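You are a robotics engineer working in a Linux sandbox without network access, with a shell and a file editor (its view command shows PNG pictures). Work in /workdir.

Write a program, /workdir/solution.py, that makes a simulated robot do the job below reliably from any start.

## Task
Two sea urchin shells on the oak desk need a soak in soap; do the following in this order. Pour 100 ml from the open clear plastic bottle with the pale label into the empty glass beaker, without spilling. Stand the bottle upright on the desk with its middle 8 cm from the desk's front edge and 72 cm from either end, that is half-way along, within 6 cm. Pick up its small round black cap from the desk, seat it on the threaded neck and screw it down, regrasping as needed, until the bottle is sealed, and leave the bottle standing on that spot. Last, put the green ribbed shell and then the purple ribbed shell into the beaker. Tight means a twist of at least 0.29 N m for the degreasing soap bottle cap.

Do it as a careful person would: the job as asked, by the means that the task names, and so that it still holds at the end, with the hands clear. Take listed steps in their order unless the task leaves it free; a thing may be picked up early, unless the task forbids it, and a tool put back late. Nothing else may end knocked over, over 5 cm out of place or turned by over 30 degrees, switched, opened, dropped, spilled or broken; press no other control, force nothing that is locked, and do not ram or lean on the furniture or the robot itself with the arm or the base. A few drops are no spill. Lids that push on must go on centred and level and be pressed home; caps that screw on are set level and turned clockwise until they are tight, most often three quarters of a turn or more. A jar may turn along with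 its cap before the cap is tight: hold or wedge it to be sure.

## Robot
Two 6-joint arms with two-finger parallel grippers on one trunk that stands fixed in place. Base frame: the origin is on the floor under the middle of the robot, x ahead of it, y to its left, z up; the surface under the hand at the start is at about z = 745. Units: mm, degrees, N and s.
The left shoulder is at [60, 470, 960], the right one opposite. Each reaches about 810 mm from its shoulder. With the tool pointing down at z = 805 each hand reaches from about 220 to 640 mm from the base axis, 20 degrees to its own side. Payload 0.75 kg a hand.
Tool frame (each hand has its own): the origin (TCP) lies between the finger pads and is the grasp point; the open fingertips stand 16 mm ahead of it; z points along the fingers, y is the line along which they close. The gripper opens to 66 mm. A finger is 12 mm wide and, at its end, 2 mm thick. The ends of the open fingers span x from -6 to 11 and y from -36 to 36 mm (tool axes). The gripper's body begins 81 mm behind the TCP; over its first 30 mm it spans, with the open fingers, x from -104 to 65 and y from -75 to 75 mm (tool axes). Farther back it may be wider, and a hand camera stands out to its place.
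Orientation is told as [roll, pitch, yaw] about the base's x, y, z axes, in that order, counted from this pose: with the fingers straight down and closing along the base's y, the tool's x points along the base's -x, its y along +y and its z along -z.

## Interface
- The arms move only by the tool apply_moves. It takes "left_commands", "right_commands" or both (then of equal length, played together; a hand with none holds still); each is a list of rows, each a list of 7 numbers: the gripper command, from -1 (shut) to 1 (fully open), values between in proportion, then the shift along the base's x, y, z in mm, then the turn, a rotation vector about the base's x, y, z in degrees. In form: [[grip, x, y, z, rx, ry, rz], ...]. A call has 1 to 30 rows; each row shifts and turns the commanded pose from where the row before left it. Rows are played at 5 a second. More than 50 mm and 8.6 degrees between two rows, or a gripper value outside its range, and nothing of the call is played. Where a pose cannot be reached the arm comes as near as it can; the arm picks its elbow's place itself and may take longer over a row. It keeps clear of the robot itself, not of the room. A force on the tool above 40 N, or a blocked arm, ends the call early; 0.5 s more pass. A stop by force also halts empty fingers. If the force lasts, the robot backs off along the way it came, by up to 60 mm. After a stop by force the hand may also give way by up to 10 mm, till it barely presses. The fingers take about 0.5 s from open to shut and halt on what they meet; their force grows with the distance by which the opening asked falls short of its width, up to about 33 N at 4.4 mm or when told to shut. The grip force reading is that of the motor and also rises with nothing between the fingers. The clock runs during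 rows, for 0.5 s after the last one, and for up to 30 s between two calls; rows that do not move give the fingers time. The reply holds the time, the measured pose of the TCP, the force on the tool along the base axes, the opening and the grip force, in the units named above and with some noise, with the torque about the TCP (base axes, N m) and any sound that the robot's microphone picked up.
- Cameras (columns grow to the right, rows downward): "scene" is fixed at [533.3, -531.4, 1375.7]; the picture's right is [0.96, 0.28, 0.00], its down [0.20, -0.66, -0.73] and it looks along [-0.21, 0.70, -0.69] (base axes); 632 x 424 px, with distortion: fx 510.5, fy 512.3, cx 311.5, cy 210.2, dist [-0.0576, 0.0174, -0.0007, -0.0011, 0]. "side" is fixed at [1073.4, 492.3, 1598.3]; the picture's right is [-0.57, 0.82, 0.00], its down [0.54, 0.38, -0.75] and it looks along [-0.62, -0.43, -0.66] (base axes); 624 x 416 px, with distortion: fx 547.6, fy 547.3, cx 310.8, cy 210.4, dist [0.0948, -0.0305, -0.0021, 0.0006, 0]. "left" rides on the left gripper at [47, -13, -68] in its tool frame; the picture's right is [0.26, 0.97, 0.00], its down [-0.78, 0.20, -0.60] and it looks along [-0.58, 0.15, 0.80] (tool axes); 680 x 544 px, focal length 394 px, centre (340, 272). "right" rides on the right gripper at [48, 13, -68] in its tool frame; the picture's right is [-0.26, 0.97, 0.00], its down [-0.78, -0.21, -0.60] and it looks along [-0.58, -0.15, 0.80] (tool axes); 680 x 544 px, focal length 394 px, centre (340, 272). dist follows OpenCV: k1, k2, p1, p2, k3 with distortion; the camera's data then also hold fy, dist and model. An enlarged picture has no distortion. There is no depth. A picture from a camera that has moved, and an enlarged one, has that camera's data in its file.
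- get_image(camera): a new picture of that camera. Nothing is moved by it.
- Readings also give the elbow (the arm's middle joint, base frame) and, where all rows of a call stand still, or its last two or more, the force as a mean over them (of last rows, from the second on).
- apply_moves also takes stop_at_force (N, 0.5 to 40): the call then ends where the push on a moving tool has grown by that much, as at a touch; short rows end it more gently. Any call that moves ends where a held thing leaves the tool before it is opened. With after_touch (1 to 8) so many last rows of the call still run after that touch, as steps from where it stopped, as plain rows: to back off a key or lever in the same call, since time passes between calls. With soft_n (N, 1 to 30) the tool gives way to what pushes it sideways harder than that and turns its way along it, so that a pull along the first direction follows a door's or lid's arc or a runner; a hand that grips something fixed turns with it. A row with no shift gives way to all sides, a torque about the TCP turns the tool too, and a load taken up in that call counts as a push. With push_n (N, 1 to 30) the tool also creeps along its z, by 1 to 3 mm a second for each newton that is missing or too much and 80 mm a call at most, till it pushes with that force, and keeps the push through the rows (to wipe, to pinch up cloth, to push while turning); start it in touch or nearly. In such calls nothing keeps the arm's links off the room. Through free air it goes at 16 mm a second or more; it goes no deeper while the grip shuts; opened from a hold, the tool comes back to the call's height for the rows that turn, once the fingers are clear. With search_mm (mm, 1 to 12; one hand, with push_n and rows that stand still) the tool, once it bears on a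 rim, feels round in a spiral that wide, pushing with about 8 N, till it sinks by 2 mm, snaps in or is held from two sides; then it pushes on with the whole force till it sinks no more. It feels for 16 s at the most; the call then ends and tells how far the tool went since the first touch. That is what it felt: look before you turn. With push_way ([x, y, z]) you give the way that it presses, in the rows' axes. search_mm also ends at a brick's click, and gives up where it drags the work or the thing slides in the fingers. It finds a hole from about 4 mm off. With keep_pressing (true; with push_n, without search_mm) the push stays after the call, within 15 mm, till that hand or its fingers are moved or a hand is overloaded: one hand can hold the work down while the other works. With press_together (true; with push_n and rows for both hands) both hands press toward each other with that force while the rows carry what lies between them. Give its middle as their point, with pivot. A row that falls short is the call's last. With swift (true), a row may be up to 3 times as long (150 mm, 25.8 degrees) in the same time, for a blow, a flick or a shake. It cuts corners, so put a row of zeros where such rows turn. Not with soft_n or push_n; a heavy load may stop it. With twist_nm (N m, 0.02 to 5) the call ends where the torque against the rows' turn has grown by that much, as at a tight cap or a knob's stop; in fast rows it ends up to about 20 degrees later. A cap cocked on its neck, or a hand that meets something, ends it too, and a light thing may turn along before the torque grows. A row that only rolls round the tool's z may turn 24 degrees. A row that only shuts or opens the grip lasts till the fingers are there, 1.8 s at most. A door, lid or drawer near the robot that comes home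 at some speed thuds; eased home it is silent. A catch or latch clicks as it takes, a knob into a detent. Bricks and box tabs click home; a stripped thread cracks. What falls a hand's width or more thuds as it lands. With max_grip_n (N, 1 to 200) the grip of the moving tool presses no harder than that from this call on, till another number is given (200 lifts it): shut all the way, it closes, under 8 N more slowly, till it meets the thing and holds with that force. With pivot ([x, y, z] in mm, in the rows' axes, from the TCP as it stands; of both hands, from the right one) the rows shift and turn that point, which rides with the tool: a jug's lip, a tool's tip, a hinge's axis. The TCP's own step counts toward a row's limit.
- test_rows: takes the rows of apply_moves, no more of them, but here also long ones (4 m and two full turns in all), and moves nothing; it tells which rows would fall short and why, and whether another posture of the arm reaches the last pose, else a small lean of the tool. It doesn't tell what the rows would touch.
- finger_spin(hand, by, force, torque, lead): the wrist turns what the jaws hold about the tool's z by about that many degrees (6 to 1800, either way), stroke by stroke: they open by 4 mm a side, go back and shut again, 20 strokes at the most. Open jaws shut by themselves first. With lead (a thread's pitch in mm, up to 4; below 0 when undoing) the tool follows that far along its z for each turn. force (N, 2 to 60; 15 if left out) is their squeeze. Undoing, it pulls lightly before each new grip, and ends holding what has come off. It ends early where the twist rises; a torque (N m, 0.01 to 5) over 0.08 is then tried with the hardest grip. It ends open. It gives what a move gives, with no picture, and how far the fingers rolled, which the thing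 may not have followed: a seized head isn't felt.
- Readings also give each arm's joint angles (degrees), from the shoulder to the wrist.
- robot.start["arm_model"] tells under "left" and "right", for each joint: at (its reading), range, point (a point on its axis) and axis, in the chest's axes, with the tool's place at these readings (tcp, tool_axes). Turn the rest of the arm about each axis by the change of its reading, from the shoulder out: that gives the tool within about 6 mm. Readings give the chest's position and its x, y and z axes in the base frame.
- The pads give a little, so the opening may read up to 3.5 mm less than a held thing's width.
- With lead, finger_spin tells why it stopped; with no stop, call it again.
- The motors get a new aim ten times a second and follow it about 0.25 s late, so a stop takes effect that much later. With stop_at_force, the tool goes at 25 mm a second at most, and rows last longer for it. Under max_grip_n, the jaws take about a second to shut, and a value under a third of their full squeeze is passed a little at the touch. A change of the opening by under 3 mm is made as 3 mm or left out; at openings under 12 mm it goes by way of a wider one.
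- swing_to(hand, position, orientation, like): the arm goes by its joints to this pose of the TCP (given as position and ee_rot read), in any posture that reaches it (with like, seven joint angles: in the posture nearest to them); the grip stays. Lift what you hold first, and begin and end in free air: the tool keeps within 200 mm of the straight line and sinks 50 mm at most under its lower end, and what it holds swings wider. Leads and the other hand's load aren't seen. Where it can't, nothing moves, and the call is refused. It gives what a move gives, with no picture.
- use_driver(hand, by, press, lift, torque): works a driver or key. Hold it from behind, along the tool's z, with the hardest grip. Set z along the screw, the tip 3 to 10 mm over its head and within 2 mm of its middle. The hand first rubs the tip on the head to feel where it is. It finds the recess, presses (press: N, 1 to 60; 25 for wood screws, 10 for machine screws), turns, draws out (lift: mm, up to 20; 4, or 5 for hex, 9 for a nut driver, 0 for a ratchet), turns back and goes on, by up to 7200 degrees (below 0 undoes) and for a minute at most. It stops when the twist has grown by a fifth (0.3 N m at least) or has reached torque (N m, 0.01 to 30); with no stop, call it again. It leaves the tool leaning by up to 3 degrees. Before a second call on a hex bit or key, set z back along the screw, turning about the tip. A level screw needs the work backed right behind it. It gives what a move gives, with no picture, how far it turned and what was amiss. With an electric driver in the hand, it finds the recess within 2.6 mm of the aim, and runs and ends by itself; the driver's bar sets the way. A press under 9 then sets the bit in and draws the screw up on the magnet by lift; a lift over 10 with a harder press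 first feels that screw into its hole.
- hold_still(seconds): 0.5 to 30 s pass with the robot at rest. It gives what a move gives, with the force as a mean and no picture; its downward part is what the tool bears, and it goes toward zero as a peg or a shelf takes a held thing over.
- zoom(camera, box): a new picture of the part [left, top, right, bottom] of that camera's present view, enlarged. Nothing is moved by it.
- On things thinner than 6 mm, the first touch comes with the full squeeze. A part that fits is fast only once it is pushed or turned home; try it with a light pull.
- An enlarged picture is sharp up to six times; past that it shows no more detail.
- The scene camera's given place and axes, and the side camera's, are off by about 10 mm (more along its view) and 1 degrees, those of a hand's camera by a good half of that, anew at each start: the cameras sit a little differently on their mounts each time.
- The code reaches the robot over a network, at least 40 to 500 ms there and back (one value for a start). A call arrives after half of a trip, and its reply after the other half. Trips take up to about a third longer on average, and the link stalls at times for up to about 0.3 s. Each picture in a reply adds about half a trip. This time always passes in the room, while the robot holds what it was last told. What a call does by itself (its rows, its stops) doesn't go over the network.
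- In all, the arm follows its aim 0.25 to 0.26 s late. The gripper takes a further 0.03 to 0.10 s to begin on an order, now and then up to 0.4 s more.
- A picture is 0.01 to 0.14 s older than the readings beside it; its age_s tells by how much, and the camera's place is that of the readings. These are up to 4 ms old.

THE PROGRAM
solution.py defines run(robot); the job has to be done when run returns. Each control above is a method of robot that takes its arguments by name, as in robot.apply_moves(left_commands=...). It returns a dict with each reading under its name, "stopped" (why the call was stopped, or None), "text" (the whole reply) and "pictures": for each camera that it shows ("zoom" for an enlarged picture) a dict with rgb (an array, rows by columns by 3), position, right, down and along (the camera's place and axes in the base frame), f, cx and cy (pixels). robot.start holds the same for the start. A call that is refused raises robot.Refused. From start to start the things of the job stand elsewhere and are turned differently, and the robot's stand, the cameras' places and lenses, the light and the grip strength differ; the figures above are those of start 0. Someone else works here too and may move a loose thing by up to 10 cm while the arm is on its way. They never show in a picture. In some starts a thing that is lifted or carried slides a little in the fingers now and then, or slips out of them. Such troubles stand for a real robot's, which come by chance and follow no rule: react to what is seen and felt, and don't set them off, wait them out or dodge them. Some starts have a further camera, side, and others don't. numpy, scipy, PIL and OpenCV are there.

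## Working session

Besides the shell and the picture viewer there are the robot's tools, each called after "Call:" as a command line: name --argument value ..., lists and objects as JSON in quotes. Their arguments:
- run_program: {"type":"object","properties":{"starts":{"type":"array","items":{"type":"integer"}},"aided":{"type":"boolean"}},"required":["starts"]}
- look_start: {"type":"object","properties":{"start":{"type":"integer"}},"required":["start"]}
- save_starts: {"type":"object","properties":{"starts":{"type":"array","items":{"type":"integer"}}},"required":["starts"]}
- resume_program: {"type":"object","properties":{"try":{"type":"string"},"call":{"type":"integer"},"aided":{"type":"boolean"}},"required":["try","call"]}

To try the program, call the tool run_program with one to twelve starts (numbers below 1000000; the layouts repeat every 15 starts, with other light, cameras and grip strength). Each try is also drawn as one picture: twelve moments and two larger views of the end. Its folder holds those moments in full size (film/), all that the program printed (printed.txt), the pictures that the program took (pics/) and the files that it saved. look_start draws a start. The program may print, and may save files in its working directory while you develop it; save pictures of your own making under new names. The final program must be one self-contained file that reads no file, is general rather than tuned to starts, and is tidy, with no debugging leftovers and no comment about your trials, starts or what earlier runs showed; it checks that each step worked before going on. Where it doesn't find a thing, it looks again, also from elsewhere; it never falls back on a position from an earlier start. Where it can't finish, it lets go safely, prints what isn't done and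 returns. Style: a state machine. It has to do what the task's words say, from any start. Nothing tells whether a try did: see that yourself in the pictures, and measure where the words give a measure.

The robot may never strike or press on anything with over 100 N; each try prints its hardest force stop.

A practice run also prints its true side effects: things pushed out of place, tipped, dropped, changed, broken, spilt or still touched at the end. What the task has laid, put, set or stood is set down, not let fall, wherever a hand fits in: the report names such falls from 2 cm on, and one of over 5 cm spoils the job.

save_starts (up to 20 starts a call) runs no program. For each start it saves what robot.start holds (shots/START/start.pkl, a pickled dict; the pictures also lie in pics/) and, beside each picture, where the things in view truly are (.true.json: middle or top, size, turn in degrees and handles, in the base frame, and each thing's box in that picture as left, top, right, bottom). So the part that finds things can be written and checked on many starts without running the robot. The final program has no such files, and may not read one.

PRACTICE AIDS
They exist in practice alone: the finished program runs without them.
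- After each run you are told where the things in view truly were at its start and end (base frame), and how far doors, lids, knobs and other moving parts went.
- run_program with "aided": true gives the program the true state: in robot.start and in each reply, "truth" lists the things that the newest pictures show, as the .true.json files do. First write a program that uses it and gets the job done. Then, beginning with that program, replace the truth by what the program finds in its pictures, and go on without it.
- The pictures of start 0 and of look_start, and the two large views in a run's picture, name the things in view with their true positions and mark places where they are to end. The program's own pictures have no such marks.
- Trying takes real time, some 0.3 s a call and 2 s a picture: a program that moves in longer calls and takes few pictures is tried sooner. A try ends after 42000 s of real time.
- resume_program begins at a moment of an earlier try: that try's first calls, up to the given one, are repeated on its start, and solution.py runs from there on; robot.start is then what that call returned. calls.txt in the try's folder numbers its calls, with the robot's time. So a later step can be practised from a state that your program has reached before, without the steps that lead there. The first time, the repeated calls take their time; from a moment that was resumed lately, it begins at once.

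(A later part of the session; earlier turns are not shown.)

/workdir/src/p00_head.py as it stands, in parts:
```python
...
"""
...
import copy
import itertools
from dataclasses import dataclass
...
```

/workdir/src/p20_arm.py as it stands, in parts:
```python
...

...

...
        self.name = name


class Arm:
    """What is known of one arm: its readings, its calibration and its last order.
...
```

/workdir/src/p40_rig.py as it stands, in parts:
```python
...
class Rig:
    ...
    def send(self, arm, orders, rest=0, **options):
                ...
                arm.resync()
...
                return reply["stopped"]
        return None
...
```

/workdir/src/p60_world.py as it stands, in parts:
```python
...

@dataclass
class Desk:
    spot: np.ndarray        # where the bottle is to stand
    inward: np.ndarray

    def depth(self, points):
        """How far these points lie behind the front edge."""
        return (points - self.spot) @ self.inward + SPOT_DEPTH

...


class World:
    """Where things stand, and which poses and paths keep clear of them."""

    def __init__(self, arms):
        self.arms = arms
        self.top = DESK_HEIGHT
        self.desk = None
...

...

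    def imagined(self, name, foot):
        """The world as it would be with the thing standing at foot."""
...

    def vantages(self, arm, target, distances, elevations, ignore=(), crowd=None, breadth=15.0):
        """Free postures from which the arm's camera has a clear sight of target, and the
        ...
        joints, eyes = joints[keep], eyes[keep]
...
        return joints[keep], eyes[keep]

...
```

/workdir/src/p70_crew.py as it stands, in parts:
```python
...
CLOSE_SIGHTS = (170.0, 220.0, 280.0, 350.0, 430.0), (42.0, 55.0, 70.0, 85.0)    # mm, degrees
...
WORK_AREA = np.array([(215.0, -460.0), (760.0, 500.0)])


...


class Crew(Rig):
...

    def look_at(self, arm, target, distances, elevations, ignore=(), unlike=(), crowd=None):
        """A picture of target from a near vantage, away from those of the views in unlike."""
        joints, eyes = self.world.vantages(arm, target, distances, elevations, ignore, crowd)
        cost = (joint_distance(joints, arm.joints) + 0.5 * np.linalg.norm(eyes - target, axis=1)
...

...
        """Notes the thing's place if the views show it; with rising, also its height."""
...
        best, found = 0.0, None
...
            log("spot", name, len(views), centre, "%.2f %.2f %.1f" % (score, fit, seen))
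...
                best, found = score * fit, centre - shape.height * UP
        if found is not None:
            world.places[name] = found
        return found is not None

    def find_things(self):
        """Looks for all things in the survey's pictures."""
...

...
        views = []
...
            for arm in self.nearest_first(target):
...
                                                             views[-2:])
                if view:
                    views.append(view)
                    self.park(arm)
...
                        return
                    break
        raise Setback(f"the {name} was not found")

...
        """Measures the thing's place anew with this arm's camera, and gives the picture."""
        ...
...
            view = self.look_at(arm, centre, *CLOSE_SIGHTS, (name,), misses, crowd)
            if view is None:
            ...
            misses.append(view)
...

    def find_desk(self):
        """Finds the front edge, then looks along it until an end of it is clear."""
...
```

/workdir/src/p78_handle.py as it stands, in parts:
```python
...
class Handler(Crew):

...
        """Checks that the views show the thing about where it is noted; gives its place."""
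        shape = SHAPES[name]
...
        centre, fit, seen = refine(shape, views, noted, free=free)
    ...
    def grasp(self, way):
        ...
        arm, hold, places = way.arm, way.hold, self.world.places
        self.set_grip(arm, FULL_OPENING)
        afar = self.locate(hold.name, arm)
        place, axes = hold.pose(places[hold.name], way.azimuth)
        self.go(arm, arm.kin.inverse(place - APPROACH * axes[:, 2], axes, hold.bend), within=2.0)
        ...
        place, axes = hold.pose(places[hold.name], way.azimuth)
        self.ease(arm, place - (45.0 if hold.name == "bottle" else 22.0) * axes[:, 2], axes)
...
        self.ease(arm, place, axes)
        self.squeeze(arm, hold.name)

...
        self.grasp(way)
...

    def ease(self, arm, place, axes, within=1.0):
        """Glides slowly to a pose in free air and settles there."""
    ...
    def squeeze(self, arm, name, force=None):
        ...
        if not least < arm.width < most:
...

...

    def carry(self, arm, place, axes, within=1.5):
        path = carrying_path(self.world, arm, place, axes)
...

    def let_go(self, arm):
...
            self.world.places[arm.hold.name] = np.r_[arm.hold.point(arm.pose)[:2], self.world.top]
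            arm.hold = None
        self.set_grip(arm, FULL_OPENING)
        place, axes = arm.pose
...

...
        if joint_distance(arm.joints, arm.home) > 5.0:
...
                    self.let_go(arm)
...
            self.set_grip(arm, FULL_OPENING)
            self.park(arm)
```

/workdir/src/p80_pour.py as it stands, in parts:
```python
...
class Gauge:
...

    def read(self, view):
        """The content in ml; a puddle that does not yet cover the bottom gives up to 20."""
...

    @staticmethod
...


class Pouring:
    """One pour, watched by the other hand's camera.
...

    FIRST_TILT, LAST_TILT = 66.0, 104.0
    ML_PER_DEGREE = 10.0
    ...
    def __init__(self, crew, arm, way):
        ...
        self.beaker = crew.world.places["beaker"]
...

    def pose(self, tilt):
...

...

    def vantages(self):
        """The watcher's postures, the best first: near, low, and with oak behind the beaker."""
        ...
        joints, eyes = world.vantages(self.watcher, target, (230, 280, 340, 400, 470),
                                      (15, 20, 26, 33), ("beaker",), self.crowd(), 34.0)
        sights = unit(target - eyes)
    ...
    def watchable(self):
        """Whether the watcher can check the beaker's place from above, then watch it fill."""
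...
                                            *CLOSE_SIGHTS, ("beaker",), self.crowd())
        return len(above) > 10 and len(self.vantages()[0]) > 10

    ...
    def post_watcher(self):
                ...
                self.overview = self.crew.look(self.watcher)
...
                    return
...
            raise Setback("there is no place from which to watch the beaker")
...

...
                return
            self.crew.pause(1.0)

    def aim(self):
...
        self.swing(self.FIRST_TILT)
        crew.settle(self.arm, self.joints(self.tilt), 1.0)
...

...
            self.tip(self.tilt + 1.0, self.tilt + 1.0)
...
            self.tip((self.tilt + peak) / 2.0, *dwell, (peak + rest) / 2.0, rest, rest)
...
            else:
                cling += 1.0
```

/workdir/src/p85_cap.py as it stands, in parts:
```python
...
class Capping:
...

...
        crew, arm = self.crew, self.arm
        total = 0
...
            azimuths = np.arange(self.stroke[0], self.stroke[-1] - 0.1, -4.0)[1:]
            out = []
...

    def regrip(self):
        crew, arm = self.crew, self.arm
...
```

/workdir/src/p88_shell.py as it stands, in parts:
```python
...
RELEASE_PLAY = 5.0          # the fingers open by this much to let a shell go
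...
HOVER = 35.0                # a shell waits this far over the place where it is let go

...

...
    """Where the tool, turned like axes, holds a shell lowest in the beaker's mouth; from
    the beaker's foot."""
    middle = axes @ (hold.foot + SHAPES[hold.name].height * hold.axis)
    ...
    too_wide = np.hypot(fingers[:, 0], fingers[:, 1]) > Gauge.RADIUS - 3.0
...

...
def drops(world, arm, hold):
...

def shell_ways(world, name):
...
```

View /workdir/view/m.png

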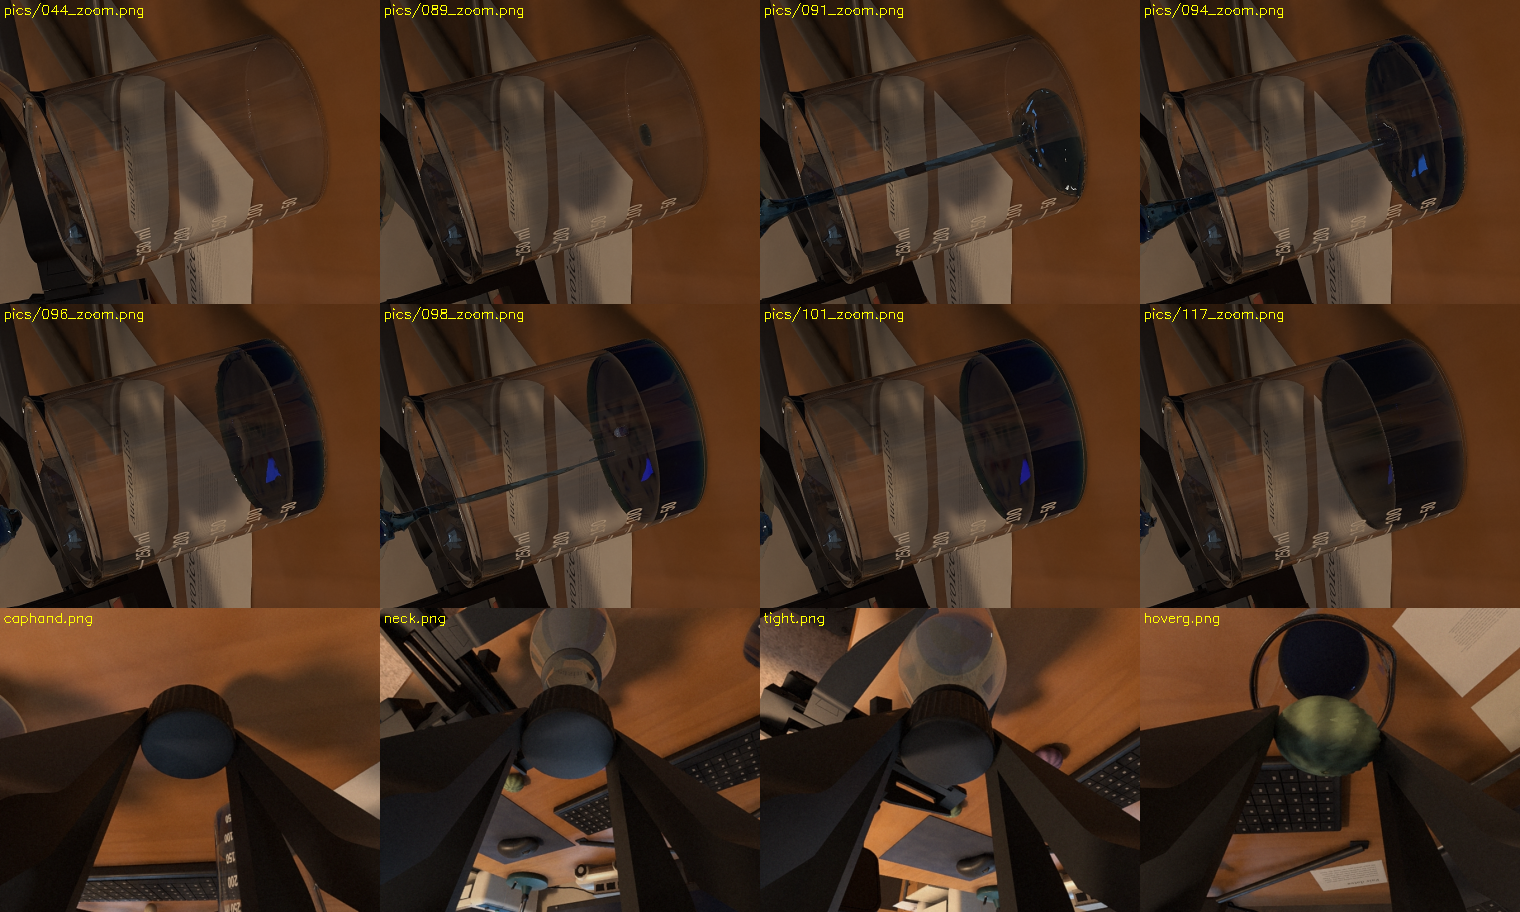

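```bash
cd /workdir/tools; python - <<'E'
from sub import *
between('src/p20_arm.py','class Slip','class Arm','''class Missing(Setback):
    """A thing is not where it was thought to be."""

    def __init__(self, name, how="is no longer where it was"):
        super().__init__(f"the {name} {how}")
        self.name = name


''')
sub('src/p40_rig.py','''                if "left the tool" in reply["stopped"]:
                    raise Slip(f"the {arm.name} hand lost what it held")
''','''                if "left the tool" in reply["stopped"] and arm.hold:
                    raise Missing(arm.hold.name, "has slipped out of the fingers")
''')
sub('src/p78_handle.py','raise Slip(f"the {arm.name} hand lost the {arm.hold.name}")','raise Missing(arm.hold.name, "has slipped out of the fingers")')
sub('src/p78_handle.py','raise Setback(f"the {name} is no longer where it was")','raise Missing(name)')
sub('src/p78_handle.py','raise Setback(f"the fingers did not close on the {name}")','raise Missing(name, "is not between the fingers")')
sub('src/p78_handle.py','''        self.ease(arm, place, axes)
        self.squeeze''','''        self.confirm(hold.name, [self.look(arm)], near.axes.T[:2])
        self.ease(arm, place, axes)
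        self.squeeze''')
sub('src/p78_handle.py','else 12.0','else 22.0')
sub('src/p78_handle.py','''        arm.hold = hold
        del places[hold.name]
''','''
    def pick_up(self, way):
        self.grasp(way)
        way.arm.hold = way.hold
        del self.world.places[way.hold.name]
        self.glide(way.arm, way.arm.pose[0] + LIFT * UP, rest=3)
        way.arm.learn()
        self.check_hold(way.arm)
''')
between('src/p78_handle.py','    def lift','    def carry','')
between('src/p78_handle.py','    def let_go',None,'''    def let_go(self, arm):
        """Opens the fingers and draws the hand back, noting the place of what it held."""
        if arm.hold:
            self.world.places[arm.hold.name] = np.r_[arm.hold.point(arm.pose)[:2], self.world.top]
            arm.hold = None
        self.set_grip(arm, FULL_OPENING)
        place, axes = arm.pose
        self.glide(arm, place - APPROACH * axes[:, 2], rest=2)

    def withdraw(self, arm):
        """Takes a hand that holds nothing back and up, out of the way of all things."""
        if joint_distance(arm.joints, arm.home) > 5.0:
            with contextlib.suppress(Setback):
                if arm.hold or arm.pose[0][2] < self.world.top + 200.0:
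                    self.let_go(arm)
                    raised = arm.joints - [0.0, 15.0, 0.0, 0.0, 0.0, 0.0]
                    if self.world.room(arm, raised[None], crowd=self.world.crowd(arm)) > 10.0:
                        self.follow(arm, [raised])
            self.set_grip(arm, FULL_OPENING)
            self.park(arm)
''')
sub('src/p00_head.py','import copy\n','import contextlib\nimport copy\n')
between('src/p70_crew.py','    def spot(','    def find_things','''    def spot(self, name, views, area=WORK_AREA, rising=False):
        """Notes the thing's place if the views show it; with rising, also its height."""
        shape, world = SHAPES[name], self.world
        foot_z = world.places[name][2] if name in world.places else world.top
        best, found = 0.0, None
        for rough, score in scan(shape, views, *area, foot_z + shape.height):
            centre, fit, seen = refine(shape, views, rough, free=np.eye(3) if rising else LEVEL)
            log("spot", name, len(views), centre, "%.2f %.2f %.1f" % (score, fit, seen))
            if (fit > shape.least_fit and seen > 0.7 and score * fit > best
                    and world.plausible(name, centre)):
                best, found = score * fit, centre - shape.height * UP
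        if found is not None:
            world.places[name] = found
        return found is not None

''')
between('src/p70_crew.py','    def search(','    def locate','''    def search(self, name, busy=()):
        """Looks for the thing from higher up: round its last place, then all over the desk."""
        world, desk = self.world, self.world.desk
        last = world.places.get(name)
        tour = [] if last is None else [(last, around(last, 160.0))] * 3
        tour += [(desk.point(along, depth), WORK_AREA) for depth in (200.0, 110.0, 280.0)
                 for along in (40.0, -120.0, 200.0, -280.0)]
        views = []
        for target, area in tour:
            for arm in self.nearest_first(target):
                view = None if arm in busy else self.look_at(arm, target, *FAR_SIGHTS, (name,),
                                                             views[-2:])
                if view:
                    views.append(view)
                    self.park(arm)
                    if self.spot(name, views[-1:], area) or self.spot(name, views[-3:], area):
                        return
                    break
        raise Setback(f"the {name} was not found")

''')
between('src/p70_crew.py','    def locate','    def find_desk','''    def locate(self, name, arm):
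        """Measures the thing's place anew with this arm's camera, and gives the picture."""
        shape, places, misses = SHAPES[name], self.world.places, []
        foot = places[name]
        centre = foot + shape.height * UP
        while len(misses) < 3:
            view = self.look_at(arm, centre, *CLOSE_SIGHTS, (name,), misses)
            if view is None:
                raise Setback(f"the {arm.name} hand gets no sight of the {name}")
            if np.linalg.norm(view.origin - centre) > 250.0:
                close = self.zoom(view, centre + circle(shape.radius + 30.0, 8))
                if self.spot(name, [close], around(foot, 15.0)):
                    return close
            if self.spot(name, [view], around(foot, 130.0)):
                if level_distance(places[name], foot) > 20.0:
                    raise Setback(f"the {name} has been moved")
                return view
            misses.append(view)
        raise Missing(name)

''')
between('src/p78_handle.py','        planned = places','        place, axes = hold.pose','''        self.set_grip(arm, FULL_OPENING)
        afar = self.locate(hold.name, arm)
''')
sub('src/p70_crew.py','WORK_AREA = np.array([(215.0, -460.0), (760.0, 500.0)])\n','''FAR_SIGHTS = (330.0, 390.0, 450.0), (55.0, 70.0, 85.0)
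WORK_AREA = np.array([(215.0, -460.0), (760.0, 500.0)])


def around(place, reach):
    return place[:2] - reach, place[:2] + reach
''')
sub('src/p70_crew.py','unlike=(), azimuth=None):','unlike=()):')
sub('src/p70_crew.py','''        if azimuth is not None:
            cost += 1.5 * np.abs(wrapped(bearing(target - eyes) - azimuth))
''','')
sub('src/p60_world.py','''        return (points - self.spot) @ self.inward + SPOT_DEPTH
''','''        return (points - self.spot) @ self.inward + SPOT_DEPTH

    def point(self, along, depth):
        """The points so far to the left of the desk's middle and behind its front edge."""
        return (self.spot + np.multiply.outer(along, np.cross(UP, self.inward))
                + np.multiply.outer(depth - SPOT_DEPTH, self.inward))
''')
sub('src/p60_world.py','''    def imagined(''','''    def plausible(self, name, place):
        """Whether the thing can be there: on the desk, and not inside another thing."""
        return ((self.desk is None or 0.0 < self.desk.depth(place) < WORK_DEPTH - 100.0)
                and all(level_distance(place, foot) > 25.0 for other, foot in self.places.items()
                        if other != name))

    def imagined(''')
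between('src/p88_shell.py','    desk = world.desk\n    depth, along','    feet[:, 2]','''    feet = world.desk.point(*grid(np.arange(-340.0, 121.0, 20.0), np.arange(60.0, 201.0, 20.0)))
''')
# gauge
between('src/p80_pour.py','    def read(self, view)','class Pouring','''    def read(self, view):
        """The content in ml; a puddle that does not yet cover the bottom gives up to 20."""
        walls = self.walls(view)
        change = np.nan_to_num(self.empty - walls)
        change -= np.median(change[:, self.between(55.0, 80.0)], axis=(0, 1, 2))
        near, far = np.abs(change).max(axis=-1)
        if np.median(near[self.between(5.0, 9.0)], axis=1).mean() < 0.35:
            self.empty[1, self.between(8.0, 80.0)] = walls[1, self.between(8.0, 80.0)]
            return 20.0 * np.mean(np.median(far[self.between(-12.0, 3.0)], axis=1) > 0.3)
        bottom = self.border(near[::-1], self.HEIGHTS[::-1], self.between(-6.0, 9.0)[::-1])
        top = self.border(far, self.HEIGHTS, self.between(0.0, 65.0))
        return self.ML_PER_MM * (top - bottom + self.MENISCUS)

    @staticmethod
    def border(change, heights, allowed):
        """The height at which the change ends sharply; shadows end softly."""
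        wet = np.minimum(change, 0.6)
        step = ndimage.correlate1d(wet, np.r_[np.ones(7), 0.0, -np.ones(7)] / 7.0, axis=0)
        extent = np.cumsum((np.median(wet, axis=1) - 0.3) * allowed) / 60.0
        return heights[np.where(allowed, np.median(step, axis=1) + extent, -np.inf).argmax()]


''')
between('src/p80_pour.py','    def run(self):',None,'''    def aim(self):
        """Brings the bottle's mouth over the beaker, checks that the beaker is still there,
        and posts the watcher."""
        crew = self.crew
        crew.carry(self.arm, *self.pose(0.0))
        crew.ring("carried", self.arm)
        crew.locate("beaker", self.watcher, self.crowd())
        seen, crew.world.places["beaker"] = crew.world.places["beaker"], self.beaker
        log("watcher sees", seen - self.beaker)
        if level_distance(seen, self.beaker) > 10.0:
            raise Missing("beaker")
        self.swing(self.FIRST_TILT)
        crew.settle(self.arm, self.joints(self.tilt), 1.0)
        crew.ring("tilted", self.arm)
        mouth = circle(60.0, 8) + seen + SHAPES["beaker"].height * UP
        view = crew.zoom(crew.look(self.watcher), mouth)
        crew.keep("mouth", view)
        crew.confirm("beaker", [view], foot=seen)
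        self.post_watcher()

    def fill(self):
        """Pours until the beaker holds the amount; what it holds is then in content."""
        while self.content < 24.0 and self.tilt < self.LAST_TILT:
            self.tip(self.tilt + 1.0, self.tilt + 1.0)
            self.await_calm()
            self.stops_at = self.tilt
        log("first gush", self.tilt, self.content)
        cling = self.CLING
        while (self.content < POUR_ML - self.CLOSE_ENOUGH
               and self.stops_at + cling < self.LAST_TILT + 6.0):
            lacking = POUR_ML - self.content
            rest = self.stops_at + lacking / self.ML_PER_DEGREE
            peak = max(self.stops_at + cling, rest)
            dwell = [peak] * int(np.clip(lacking / 12.0, 1, 3))
            self.tip((self.tilt + peak) / 2.0, *dwell, (peak + rest) / 2.0, rest, rest)
            self.await_calm()
            log("tip", rest, peak, len(dwell), self.content)
            if POUR_ML - self.content < lacking - 3.0:
                self.stops_at, cling = rest, self.CLING
            else:
                cling += 1.0
''')
between('src/p80_pour.py','    def steady_content','    def aim','''    def await_calm(self):
        """Reads the beaker's content once nothing more is running into it."""
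        for _ in range(12):
            view = self.picture()
            before, self.content = self.content, self.gauge.read(view)
            if self.content > 0: self.crew.keep("g%d" % self.crew.robot.count, view); log("  read", round(self.content))
            if abs(self.content - before) < 2.0:
                return
            self.crew.pause(1.0)

''')
sub('src/p80_pour.py','''        self.tilt = 0.0
        self.overview = None
''','''        self.tilt = self.stops_at = self.content = 0.0
        self.overview = self.gauge = None
''')
sub('src/p80_pour.py','''                backdrop = Gauge(self.picture(), self.beaker).backdrop
                log("backdrop", backdrop)
                if backdrop > 45.0:
''','''                view = self.picture(); self.crew.keep("gref", view)
                self.gauge = Gauge(view, self.beaker)
                log("backdrop", self.gauge.backdrop)
                if self.gauge.backdrop > 45.0:
''')
sub('src/p80_pour.py','if self.overview is None:','if self.gauge is None:')
sub('src/p80_pour.py','''    def vantages(self):''','''    def crowd(self):
        """Balls over all that the pouring arm sweeps through."""
        return self.crew.world.balls(self.arm, self.joints(np.arange(0.0, 105.0, 13.0)))

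    def vantages(self):''')
sub('src/p80_pour.py','''        crowd = world.balls(self.arm, self.joints(np.arange(0.0, 105.0, 13.0)))
''','')
sub('src/p80_pour.py','("beaker",), crowd, breadth=34.0)','("beaker",), self.crowd(), 34.0)')
between('src/p80_pour.py','        world = self.crew.world\n        above','        return len(above)','''        above, _ = self.crew.world.vantages(self.watcher, self.beaker + SHAPES["beaker"].height * UP,
                                            *CLOSE_SIGHTS, ("beaker",), self.crowd(), 0.0)
''')
sub('src/p80_pour.py','FIRST_TILT, LAST_TILT = 68.0','FIRST_TILT, LAST_TILT = 66.0')
sub('src/p70_crew.py','def locate(self, name, arm):','def locate(self, name, arm, crowd=None):')
sub('src/p70_crew.py','*CLOSE_SIGHTS, (name,), misses)','*CLOSE_SIGHTS, (name,), misses, crowd)')
sub('src/p70_crew.py','unlike=()):','unlike=(), crowd=None):')
sub('src/p70_crew.py','self.world.vantages(arm, target, distances, elevations, ignore)','self.world.vantages(arm, target, distances, elevations, ignore, crowd)')
sub('src/p60_world.py','ignore=(), crowd=None, breadth=25.0):','ignore=(), crowd=None, breadth=15.0):')
sub('src/p60_world.py','''        share = np.linspace(0.1, 0.95, 12)
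        line = eyes[:, None] + share[:, None] * (target - eyes)[:, None]
        keep = self.gaps(line, breadth * share, ignore, crowd).min(axis=-1) > 0.0
''','''        short = np.linspace(35.0, np.linalg.norm(target - eyes, axis=1), 14).T     # of the target
        line = target + short[..., None] * unit(eyes - target)[:, None]
        radii = breadth * (1.0 - short / short[:, -1:])
        keep = self.gaps(line, radii, ignore, crowd).min(axis=-1) > 0.0
''')
sub('src/p80_pour.py','self.crowd(), 0.0)','self.crowd())')
sub('src/p78_handle.py','def confirm(self, name, views, free=LEVEL):','def confirm(self, name, views, free=LEVEL, foot=None):')
sub('src/p78_handle.py','noted = self.world.places[name] + shape.height * UP','noted = (self.world.places[name] if foot is None else foot) + shape.height * UP')
E
cd ..; cat > src/p90_job.py <<'E'


# ---------------------------------------------------------------------------
# The job
# ---------------------------------------------------------------------------

SHELLS = ("green shell", "purple shell")
SPOT_PLAY = 24.0            # the bottle may be stood this far off the spot, to be in reach
SPOT_LIMIT = 42.0           # found farther off than this, it is stood anew


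class Job(Handler):
    """The state machine. Each state is a method that gives the name of the next one, or
    raises a Setback; then the hands recover and the state is tried again."""

    # Where a state needs a thing in the hand: the state that fetches it.
    FETCHED_BY = {"aim_bottle": "take_bottle", "pour": "take_bottle",
                  "stand_bottle": "take_bottle", "seat_cap": "take_cap", "screw_cap": "take_cap",
                  "pass_shell": "take_shell", "drop_shell": "take_shell"}
    MOST_SETBACKS = 5       # in any one state

    def __init__(self, robot):
        super().__init__(robot)
        self.to_do = ["pour the soap", "stand the bottle on its spot", "screw the cap down",
                      *(f"put the {name} into the beaker" for name in SHELLS)]
        self.shells = list(SHELLS)
        self.foot = None        # where the bottle is to stand
        self.holder = None      # the arm that steadies the bottle
        self.pouring = self.cap_way = self.capping = self.relay = None

    def run(self, state="survey"):
        setbacks, trouble = collections.Counter(), None
        while state != "done":
            try:
                if trouble:
                    state = self.recover(state, trouble)
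                self.checkpoint(state)
                state, trouble = getattr(self, state)(), None
            except Setback as setback:
                print(f"Setback in {state}: {setback}")
                log(f"SETBACK in {state}: {setback}")
                trouble = setback
                setbacks[state] += 1
                if setbacks[state] >= self.MOST_SETBACKS:
                    return self.give_up()
        print("The job is done.")

    @property
    def carrier(self):
        return next((arm for arm in self.arms if arm.hold), None)

    def tick_off(self, step):
        self.to_do = [other for other in self.to_do if other != step]

    def recover(self, state, trouble):
        """Clears the empty hands away, finds what is missing, and gives the state to go on in."""
        missing = trouble.name if isinstance(trouble, Missing) else None
        carrier = self.carrier
        if carrier and carrier.hold.name == missing:
            self.withdraw(carrier)
        elif state == "aim_bottle" and self.pouring:
            self.pouring.swing(0.0)
        if missing == "bottle":
            self.holder = None
        if state != "pour" or not self.carrier:
            for arm in self.arms:
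                if not arm.hold and arm is not self.holder:
                    self.withdraw(arm)
        if missing:
            self.search(missing, busy=[arm for arm in self.arms if arm.hold or arm is self.holder])
        return state if self.carrier else self.FETCHED_BY.get(state, state)

    def give_up(self):
        """Sets down what is held, clears the hands and tells what is not done."""
        carrier = self.carrier
        if carrier:
            with contextlib.suppress(Setback):
                if self.pouring:
                    self.pouring.swing(0.0)
                if not self.capping or self.capping.height > -4.0:
                    spots = free_spots(self.world, carrier.hold.name)
                    ways = [grasp_at(self.world, carrier, carrier.hold, foot) for foot in spots]
                    best = int(np.argmin([way.cost for way in ways]))
                    self.set_down(carrier, spots[best], ways[best].azimuth)
        for arm in sorted(self.arms, key=lambda arm: arm is self.holder):
            with contextlib.suppress(Setback):
                self.withdraw(arm)
        print("Not done: " + "; ".join(self.to_do))

    def survey(self):
        """Calibrates the arms, and finds the things and the desk."""
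        self.calibrate()
        self.find_things()
        self.find_desk()
        for name in SHAPES:
            if name not in self.world.places:
                self.search(name)
        return "take_bottle"

    def choose_foot(self):
        """Where, close to the asked spot, both hands can work on the bottle best."""
        spot = np.r_[self.world.desk.spot[:2], self.world.top]
        feet = np.vstack([spot, spot + circle(SPOT_PLAY, 8)])
        costs = [min((way.cost for way in cap_ways(self.world, foot)), default=np.inf)
                 + 0.12 * level_distance(foot, spot) for foot in feet]
        return feet[np.argmin(costs)]

    def take_bottle(self):
        world, ways = self.world, []
        foot, self.foot = world.places["bottle"], self.choose_foot()
        to_pour = "pour the soap" in self.to_do
        for arm, hold in itertools.product(self.arms, pouring_holds()):
            cost = grasp_at(world.imagined("bottle", self.foot), arm, hold, self.foot).cost
            if to_pour:
                cost += min((way.cost for way in pour_ways(world, arm, hold, foot)), default=np.inf)
            ways.append(grasp_at(world, arm, hold, foot, cost))
        way = cheapest(ways, "take the bottle")
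        if to_pour:
            self.locate("beaker", way.arm)
        self.pick_up(way)
        self.ring("lifted", way.arm)
        return "aim_bottle" if to_pour else "stand_bottle"

    def aim_bottle(self):
        arm = self.carrier
        pourings = (Pouring(self, arm, way)
                    for way in pour_ways(self.world, arm, arm.hold, arm.pose[0]))
        self.pouring = next((pouring for pouring in pourings if pouring.watchable()), None)
        if self.pouring is None:
            raise Setback("there is no way to pour")
        self.pouring.aim()
        return "pour"

    def pour(self):
        self.pouring.fill()
        self.pouring.swing(0.0)
        self.keep("gend", self.pouring.picture()); log("end read", self.pouring.gauge.read(self.kept["gend"])); self.kept["bk"] = self.pouring.beaker; self.ring("poured", self.carrier)
        print(f"Poured {self.pouring.content:.0f} ml.")
        self.tick_off("pour the soap")
        self.park(self.pouring.watcher)
        self.pouring = None
        return "stand_bottle"

    def stand_bottle(self):
        arm = self.carrier
        way = cheapest([grasp_at(self.world, arm, arm.hold, self.foot)], "stand the bottle")
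        self.set_down(arm, self.foot, way.azimuth)
        self.park(arm)
        return "steady_bottle"

    def steady_bottle(self):
        foot = self.world.places["bottle"]
        ways = [way for way in cap_ways(self.world, foot) if np.isfinite(way.cost)]
        if not ways or level_distance(foot, self.world.desk.spot) > SPOT_LIMIT:
            return "take_bottle"
        self.cap_way = way = cheapest(ways, "cap the bottle")
        log("cap way", way.cost, way.steadying.arm.name, way.steadying.azimuth, way.hold.axis, way.hold.bend, way.stroke[[0, -1]])
        self.grasp(way.steadying)
        self.holder = way.steadying.arm
        self.world.places["bottle"] = way.steadying.hold.point(self.holder.pose)
        self.tick_off("stand the bottle on its spot")
        return "take_cap"

    def take_cap(self):
        if self.holder is None:
            return "steady_bottle"
        capper = self.other(self.holder)
        self.locate("bottle", capper)
        way = grasp_at(self.world, capper, copy.copy(self.cap_way.hold), self.world.places["cap"],
                       crowd=self.world.crowd(capper))
        self.pick_up(cheapest([way], "take the cap"))
        return "seat_cap"

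    def seat_cap(self):
        self.capping = Capping(self, self.carrier, self.cap_way.stroke)
        self.capping.measure_cap()
        self.capping.seat()
        return "screw_cap"

    def screw_cap(self):
        self.capping.screw()
        self.tick_off("screw the cap down")
        self.capping.arm.hold = self.capping = None
        return "free_bottle"

    def free_bottle(self):
        for arm in (self.other(self.holder), self.holder):
            self.withdraw(arm)
        self.holder = None
        return "take_shell"

    def take_shell(self):
        way = cheapest(shell_ways(self.world, self.shells[0]), f"take the {self.shells[0]}")
        arm, self.relay = way.grasp.arm, way.relay
        log("shell way", self.shells[0], arm.name, way.cost, way.grasp.hold.axis, way.relay)
        self.park(self.other(arm))
        if self.relay is None:
            self.locate("beaker", arm)
        self.pick_up(way.grasp)
        return "drop_shell" if self.relay is None else "pass_shell"

    def pass_shell(self):
        """Lays the shell down within the other hand's reach."""
        arm = self.carrier
        way = cheapest([grasp_at(self.world, arm, arm.hold, self.relay)], "lay the shell down")
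        self.set_down(arm, self.relay, way.azimuth)
        return "take_shell"

    def drop_shell(self):
        arm, places = self.carrier, self.world.places
        hold, opening = arm.hold, arm.width + RELEASE_PLAY
        drop = cheapest(drops(self.world, arm, hold), "reach the beaker")
        offset = release_place(hold, drop.axes, opening + 1.0)
        self.go(arm, arm.kin.inverse(places["beaker"] + offset + HOVER * UP, drop.axes, drop.bend),
                within=2.0)
        self.check_hold(arm)
        places["beaker"] = self.confirm("beaker", [self.look(arm)])
        place = places["beaker"] + offset
        self.ease(arm, place + 18.0 * UP, drop.axes)
        self.confirm("beaker", [self.look(arm)])
        self.ease(arm, place, drop.axes)
        self.check_hold(arm)
        arm.hold = None
        self.set_grip(arm, opening)
        self.glide(arm, place + HOVER * UP, speed=8.0, rest=2)
        self.set_grip(arm, FULL_OPENING)
        self.keep("after" + hold.name[0], self.look(arm))
        self.tick_off(f"put the {self.shells.pop(0)} into the beaker")
        return "take_shell" if self.shells else "clear_hands"

    def clear_hands(self):
        for arm in self.arms:
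            self.park(arm)
        return "done"


def run(robot):
    Job(robot).run()
E
cd tools; python - <<'E'
from sub import *
sub('src/p00_head.py','import contextlib\n','import collections\nimport contextlib\n')
sub('src/p88_shell.py','def release_place(hold, axes, beaker, opening):\n    """Where the tool, turned like axes, holds a shell lowest in the beaker\'s mouth."""','def release_place(hold, axes, opening):\n    """Where the tool, turned like axes, holds a shell lowest in the beaker\'s mouth; from\n    the beaker\'s foot."""')
sub('src/p88_shell.py','return beaker + (SHAPES','return (SHAPES')
sub('src/p88_shell.py','tool_axes(0.0, dip), np.zeros(3), 48.0)','tool_axes(0.0, dip), 48.0)')
between('src/p88_shell.py','def shell_ways','def free_spots','''@dataclass
class ShellWay:
    cost: float
    grasp: Grasp
    relay: np.ndarray | None    # where the shell is first laid down for the other hand


def shell_ways(world, name):
    for arm, other in itertools.permutations(world.arms):
        grasp = best_grasp(world, arm, name, world.places[name])
        direct, second = (min(drop.cost for drop in drops(world, hand, grasp.hold))
                          for hand in (arm, other))
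        yield ShellWay(grasp.cost + direct, grasp, None)
        if np.isfinite(grasp.cost) and second + RELAY_COST < direct:
            for foot in free_spots(world, name)[:5]:
                laying = grasp_at(world.imagined(name, foot), arm, grasp.hold, foot)
                cost = laying.cost + best_grasp(world, other, name, foot).cost + second
                yield ShellWay(grasp.cost + cost + RELAY_COST, grasp, foot)


''')
sub('src/p88_shell.py','HOVER =','RELAY_COST = 15.0\nHOVER =')
between('src/p85_cap.py','    def turn(self)','    def regrip','''    def screw(self):
        crew, arm = self.crew, self.arm
        total = 0
        for k in range(5):
            z = self.height - 3.0
            azimuths = np.arange(self.stroke[0], self.stroke[-1] - 0.1, -4.0)[1:]
            out = []
            for part in np.array_split(azimuths, 3 if k < 2 else len(azimuths)):
                crew.send(arm, arm.orders_along(self.joints(z, part)))
                out.append("%.0f/%.0f:%.2f,%.2f" % (part[-1], self.hold.azimuth(arm.pose[1]), -arm.moment @ arm.pose[1][:, 2], -self.crew.holder.moment[2]))
                if "ound" in crew.reply["text"]: out.append(crew.reply["text"][-200:])
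            log(" ".join(out)); self.report("turned")
            self.regrip()

''')
E
cat >> ../dev/lib.py <<'E'
class Counting:
    def __init__(s,r,n=0): s._r=r; s.count=n
    def __getattr__(s,k):
        v=getattr(s._r,k)
        if k in('start','Refused'): return v
        def f(**a):
            s.count+=1; r=v(**a)
            if r.get('sound') or 'ound' in r.get('text','').replace('around',''): log('SOUND',s.count,r['text'][-160:].replace('\n',' '))
            return r
        return f
def _checkpoint(self,state):
    self.pause(0.5)
    log('##',state,'call',self.robot.count,'t %.0f'%self.reply['t'])
    r,k,cal=self.robot,self.__dict__.pop('kept',{}),self.calibration; self.robot=None; self.calibration=None
    pickle.dump((self,state,r.count),open('cp_%.2f.pkl'%self.reply['t'],'wb')); self.robot,self.kept,self.calibration=r,k,cal
def _ring(self,tag,arm):
    v=self.look(arm); pose=arm.pose; c0=arm.hold.point(pose,142.)
    c,fit,seen=refine(SHAPES['bottle'],[v],c0,pose[1]@arm.hold.axis,v.axes.T[:2]); log('ring',tag,(c-c0)@v.axes,'%.2f %.1f'%(fit,seen),arm.width,self.tr('soap bottle')); self.keep('ring'+tag,v)
Job.checkpoint=_checkpoint; Crew.ring=_ring
def _keep(self,name,view):
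    self.__dict__.setdefault('kept',{})[name]=view; view.tones=None
Crew.keep=_keep
def dev_run(robot,cached=True,state='take_bottle',prep=None):
    import traceback
    c=None
    try:
        if robot.start['t']>0:
            path=sorted(glob.glob('/workdir/runs/*/cp_%.2f.pkl'%robot.start['t']))[-1]
            c,state,n=pickle.load(open(path,'rb')); c.robot=Counting(robot,n)
        else:
            try: assert cached; c=dev_crew(Counting(robot),Job)
            except (RuntimeError,AssertionError): c=Job(Counting(robot)); state='survey'
        if prep: state=prep(c) or state
        c.run(state)
    except Exception: log(traceback.format_exc()[-900:]); print('EXC')
    pickle.dump(getattr(c,'kept',{}),open('kept.pkl','wb'))
E
cat > ../solution.py <<'E'
import sys; sys.path.insert(0,'/workdir/dev')
import lib
def run(robot): lib.dev_run(robot)
E
cd ../dev; cat > t_gauge.py <<'E'
from lib import *
for r in ('012_start1','013_start0'):
    views,bk,foot,h=pickle.load(open(f'../runs/{r}/views.pkl','rb'))
    g=Gauge(views['ref'],bk)
    print([round(g.read(v)) for k,v in views.items() if isinstance(k,int) or k=='end'])
E
python t_gauge.py
```

```text
[29, 37, 46, 49, 47, 47, 49, 49, 49, 49, 50, 49, 49, 49, 50, 81, 93, 111, 108, 108, 107, 103]
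[50, 81, 81, 113, 113, 131, 146, 146]
```

Call:
run_program --starts '[1]' --aided true

```text
start 1: the program ran to its end; ended at 274 s after 171 calls; force stops 0; side effects: none; picture: runs/017_start1/film.png
truly, at the start (base frame, mm): degreasing soap bottle middle [397.0, 89.0, 824.0], turned 49.0 degrees; lab beaker middle [510.0, 349.0, 792.0], turned -56.0 degrees; desk top top [640.0, 210.0, 745.0], turned -90.0 degrees; sea urchin shell middle [506.0, -53.0, 757.0], turned -96.0 degrees; sea urchin shell middle [555.0, 114.0, 757.0], turned 70.0 degrees; degreasing soap bottle cap middle [380.0, 320.0, 753.0], turned -90.0 degrees; folded invoice middle [435.0, 505.0, 745.0], its own corners [[321.0, 534.0, 745.0], [490.0, 401.0, 745.0], [549.0, 476.0, 745.0], [380.0, 609.0, 745.0]], 100% lying open; leaflet middle [510.0, 585.0, 745.0], its own corners [[406.0, 617.0, 745.0], [559.0, 488.0, 745.0], [614.0, 553.0, 745.0], [461.0, 682.0, 745.0]], 100% lying open; earbud case lid middle [389.0, 700.0, 765.0], turned to -0.0 degrees (shut 0.0, open 110.0)
truly, at the end (base frame, mm): degreasing soap bottle middle [375.0, 190.0, 824.0], turned 54.0 degrees; lab beaker middle [510.0, 349.0, 792.0], turned -56.0 degrees; desk top top [640.0, 210.0, 745.0], turned -90.0 degrees; sea urchin shell middle [506.0, -53.0, 757.0], turned -96.0 degrees; sea urchin shell middle [555.0, 114.0, 757.0], turned 70.0 degrees; computer mouse middle [680.0, -230.0, 767.0], turned -20.0 degrees; mouse mat middle [630.0, -250.0, 746.0], turned -94.0 degrees; folded invoice middle [435.0, 505.0, 745.0], its own corners [[321.0, 534.0, 745.0], [490.0, 401.0, 745.0], [549.0, 476.0, 745.0], [380.0, 609.0, 745.0]], 100% lying open; wide monitor middle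 [889.0, 120.0, 981.0], turned -90.0 degrees; degreasing soap bottle cap middle [380.0, 320.0, 753.0], turned -90.0 degrees; keyboard middle [675.0, 155.0, 753.0], turned -89.0 degrees; wide monitor power button middle [869.0, -250.0, 861.0], slid to -0.0 (shut 0.0, open 3.0); earbud case lid middle [389.0, 700.0, 765.0], turned to -0.0 degrees (shut 0.0, open 110.0); leaflet middle [510.0, 585.0, 745.0], its own corners [[406.0, 617.0, 745.0], [559.0, 488.0, 745.0], [614.0, 553.0, 745.0], [461.0, 682.0, 745.0]], 100% lying open; earbud case middle [390.0, 700.0, 753.0], turned -78.0 degrees; desk lamp shade middle [890.0, -369.0, 1059.0], turned to -0.0 degrees (shut -10.0, open 45.0)
truly, parts that move: earbud case lid turns from 0 (shut) to 110 (open) degrees: -0 at the start, -0 to -0 on the way, -0 at the end; laptop lid turns from 0 (shut) to 125 (open) degrees: 97 at the start, 97 to 97 on the way, 97 at the end; laptop power button slides from 0 (shut) to 3 (open) mm: -0 at the start, -0 to -0 on the way, -0 at the end; wide monitor power button slides from 0 (shut) to 3 (open) mm: -0 at the start, -0 to -0 on the way, -0 at the end; desk lamp shade turns from -10 (shut) to 45 (open) degrees: -0 at the start, -0 to -0 on the way, -0 at the end
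Poured 109 ml.
Setback in take_cap: the bottle has been moved
Setback in take_cap: the bottle has been moved
Setback in take_cap: the bottle has been moved
Setback in take_cap: the left hand gets no sight of the bottle
Setback in take_cap: the left hand gets no sight of the bottle
Not done: screw the cap down; put the green shell into the beaker; put the purple shell into the beaker
```

```bash
cd /workdir; cut -c1-560 $(ls -d runs/* | tail -1)/out.txt | grep -v '^spot [bcgp]\|^confirm\|^squeeze'
```

```text
## take_bottle call 3 t 9
ring lifted [-1.2  0.7 -0. ] 0.37 0.2 54.2 {(397.0, 90.0, 851.0): {'yaw': 48.0, 'tilt': 1}, (380.0, 320.0, 753.0): {'yaw': -90.0, 'tilt': 0}}
## aim_bottle call 23 t 44
ring carried [-5.6  3.6 -0. ] 0.00 0.0 53.5 {(535.0, 446.0, 858.0): {'yaw': 81.0, 'tilt': 1}, (380.0, 320.0, 753.0): {'yaw': -90.0, 'tilt': 0}}
watcher sees [-0.95  2.55  0.  ]
ring tilted [-5.3  2.  -0. ] 0.02 0.2 53.5 {(533.0, 438.0, 870.0): {'yaw': 90.0, 'tilt': 66}, (380.0, 320.0, 753.0): {'yaw': -90.0, 'tilt': 0}}
backdrop 77.72119
## pour call 44 t 84
  read 20
  read 39
  read 46
  read 46
first gush 89.0 45.765
  read 81
  read 99
  read 92
  read 92
tip 94.4235 96.5 3 91.53
  read 113
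  read 119
  read 111
  read 109
tip 95.2705 101.9235 1 109.3275
end read 111.87
ring poured [ 2.3 -1.9  0. ] 0.01 0.3 53.3 {(536.0, 446.0, 860.0): {'yaw': 81.0, 'tilt': 2}, (380.0, 320.0, 753.0): {'yaw': -90.0, 'tilt': 0}}
## stand_bottle call 119 t 159
## steady_bottle call 128 t 185
cap way 18.146968017440486 right 79.88720401556674 [-0.14  0.   -0.99] 1.0 [ -52.26 -142.26]
## take_cap call 149 t 226
SETBACK in take_cap: the bottle has been moved
## take_cap call 154 t 237
SETBACK in take_cap: the bottle has been moved
## take_cap call 159 t 248
SETBACK in take_cap: the bottle has been moved
## take_cap call 164 t 259
SETBACK in take_cap: the left hand gets no sight of the bottle
## take_cap call 165 t 261
SETBACK in take_cap: the left hand gets no sight of the bottle
```

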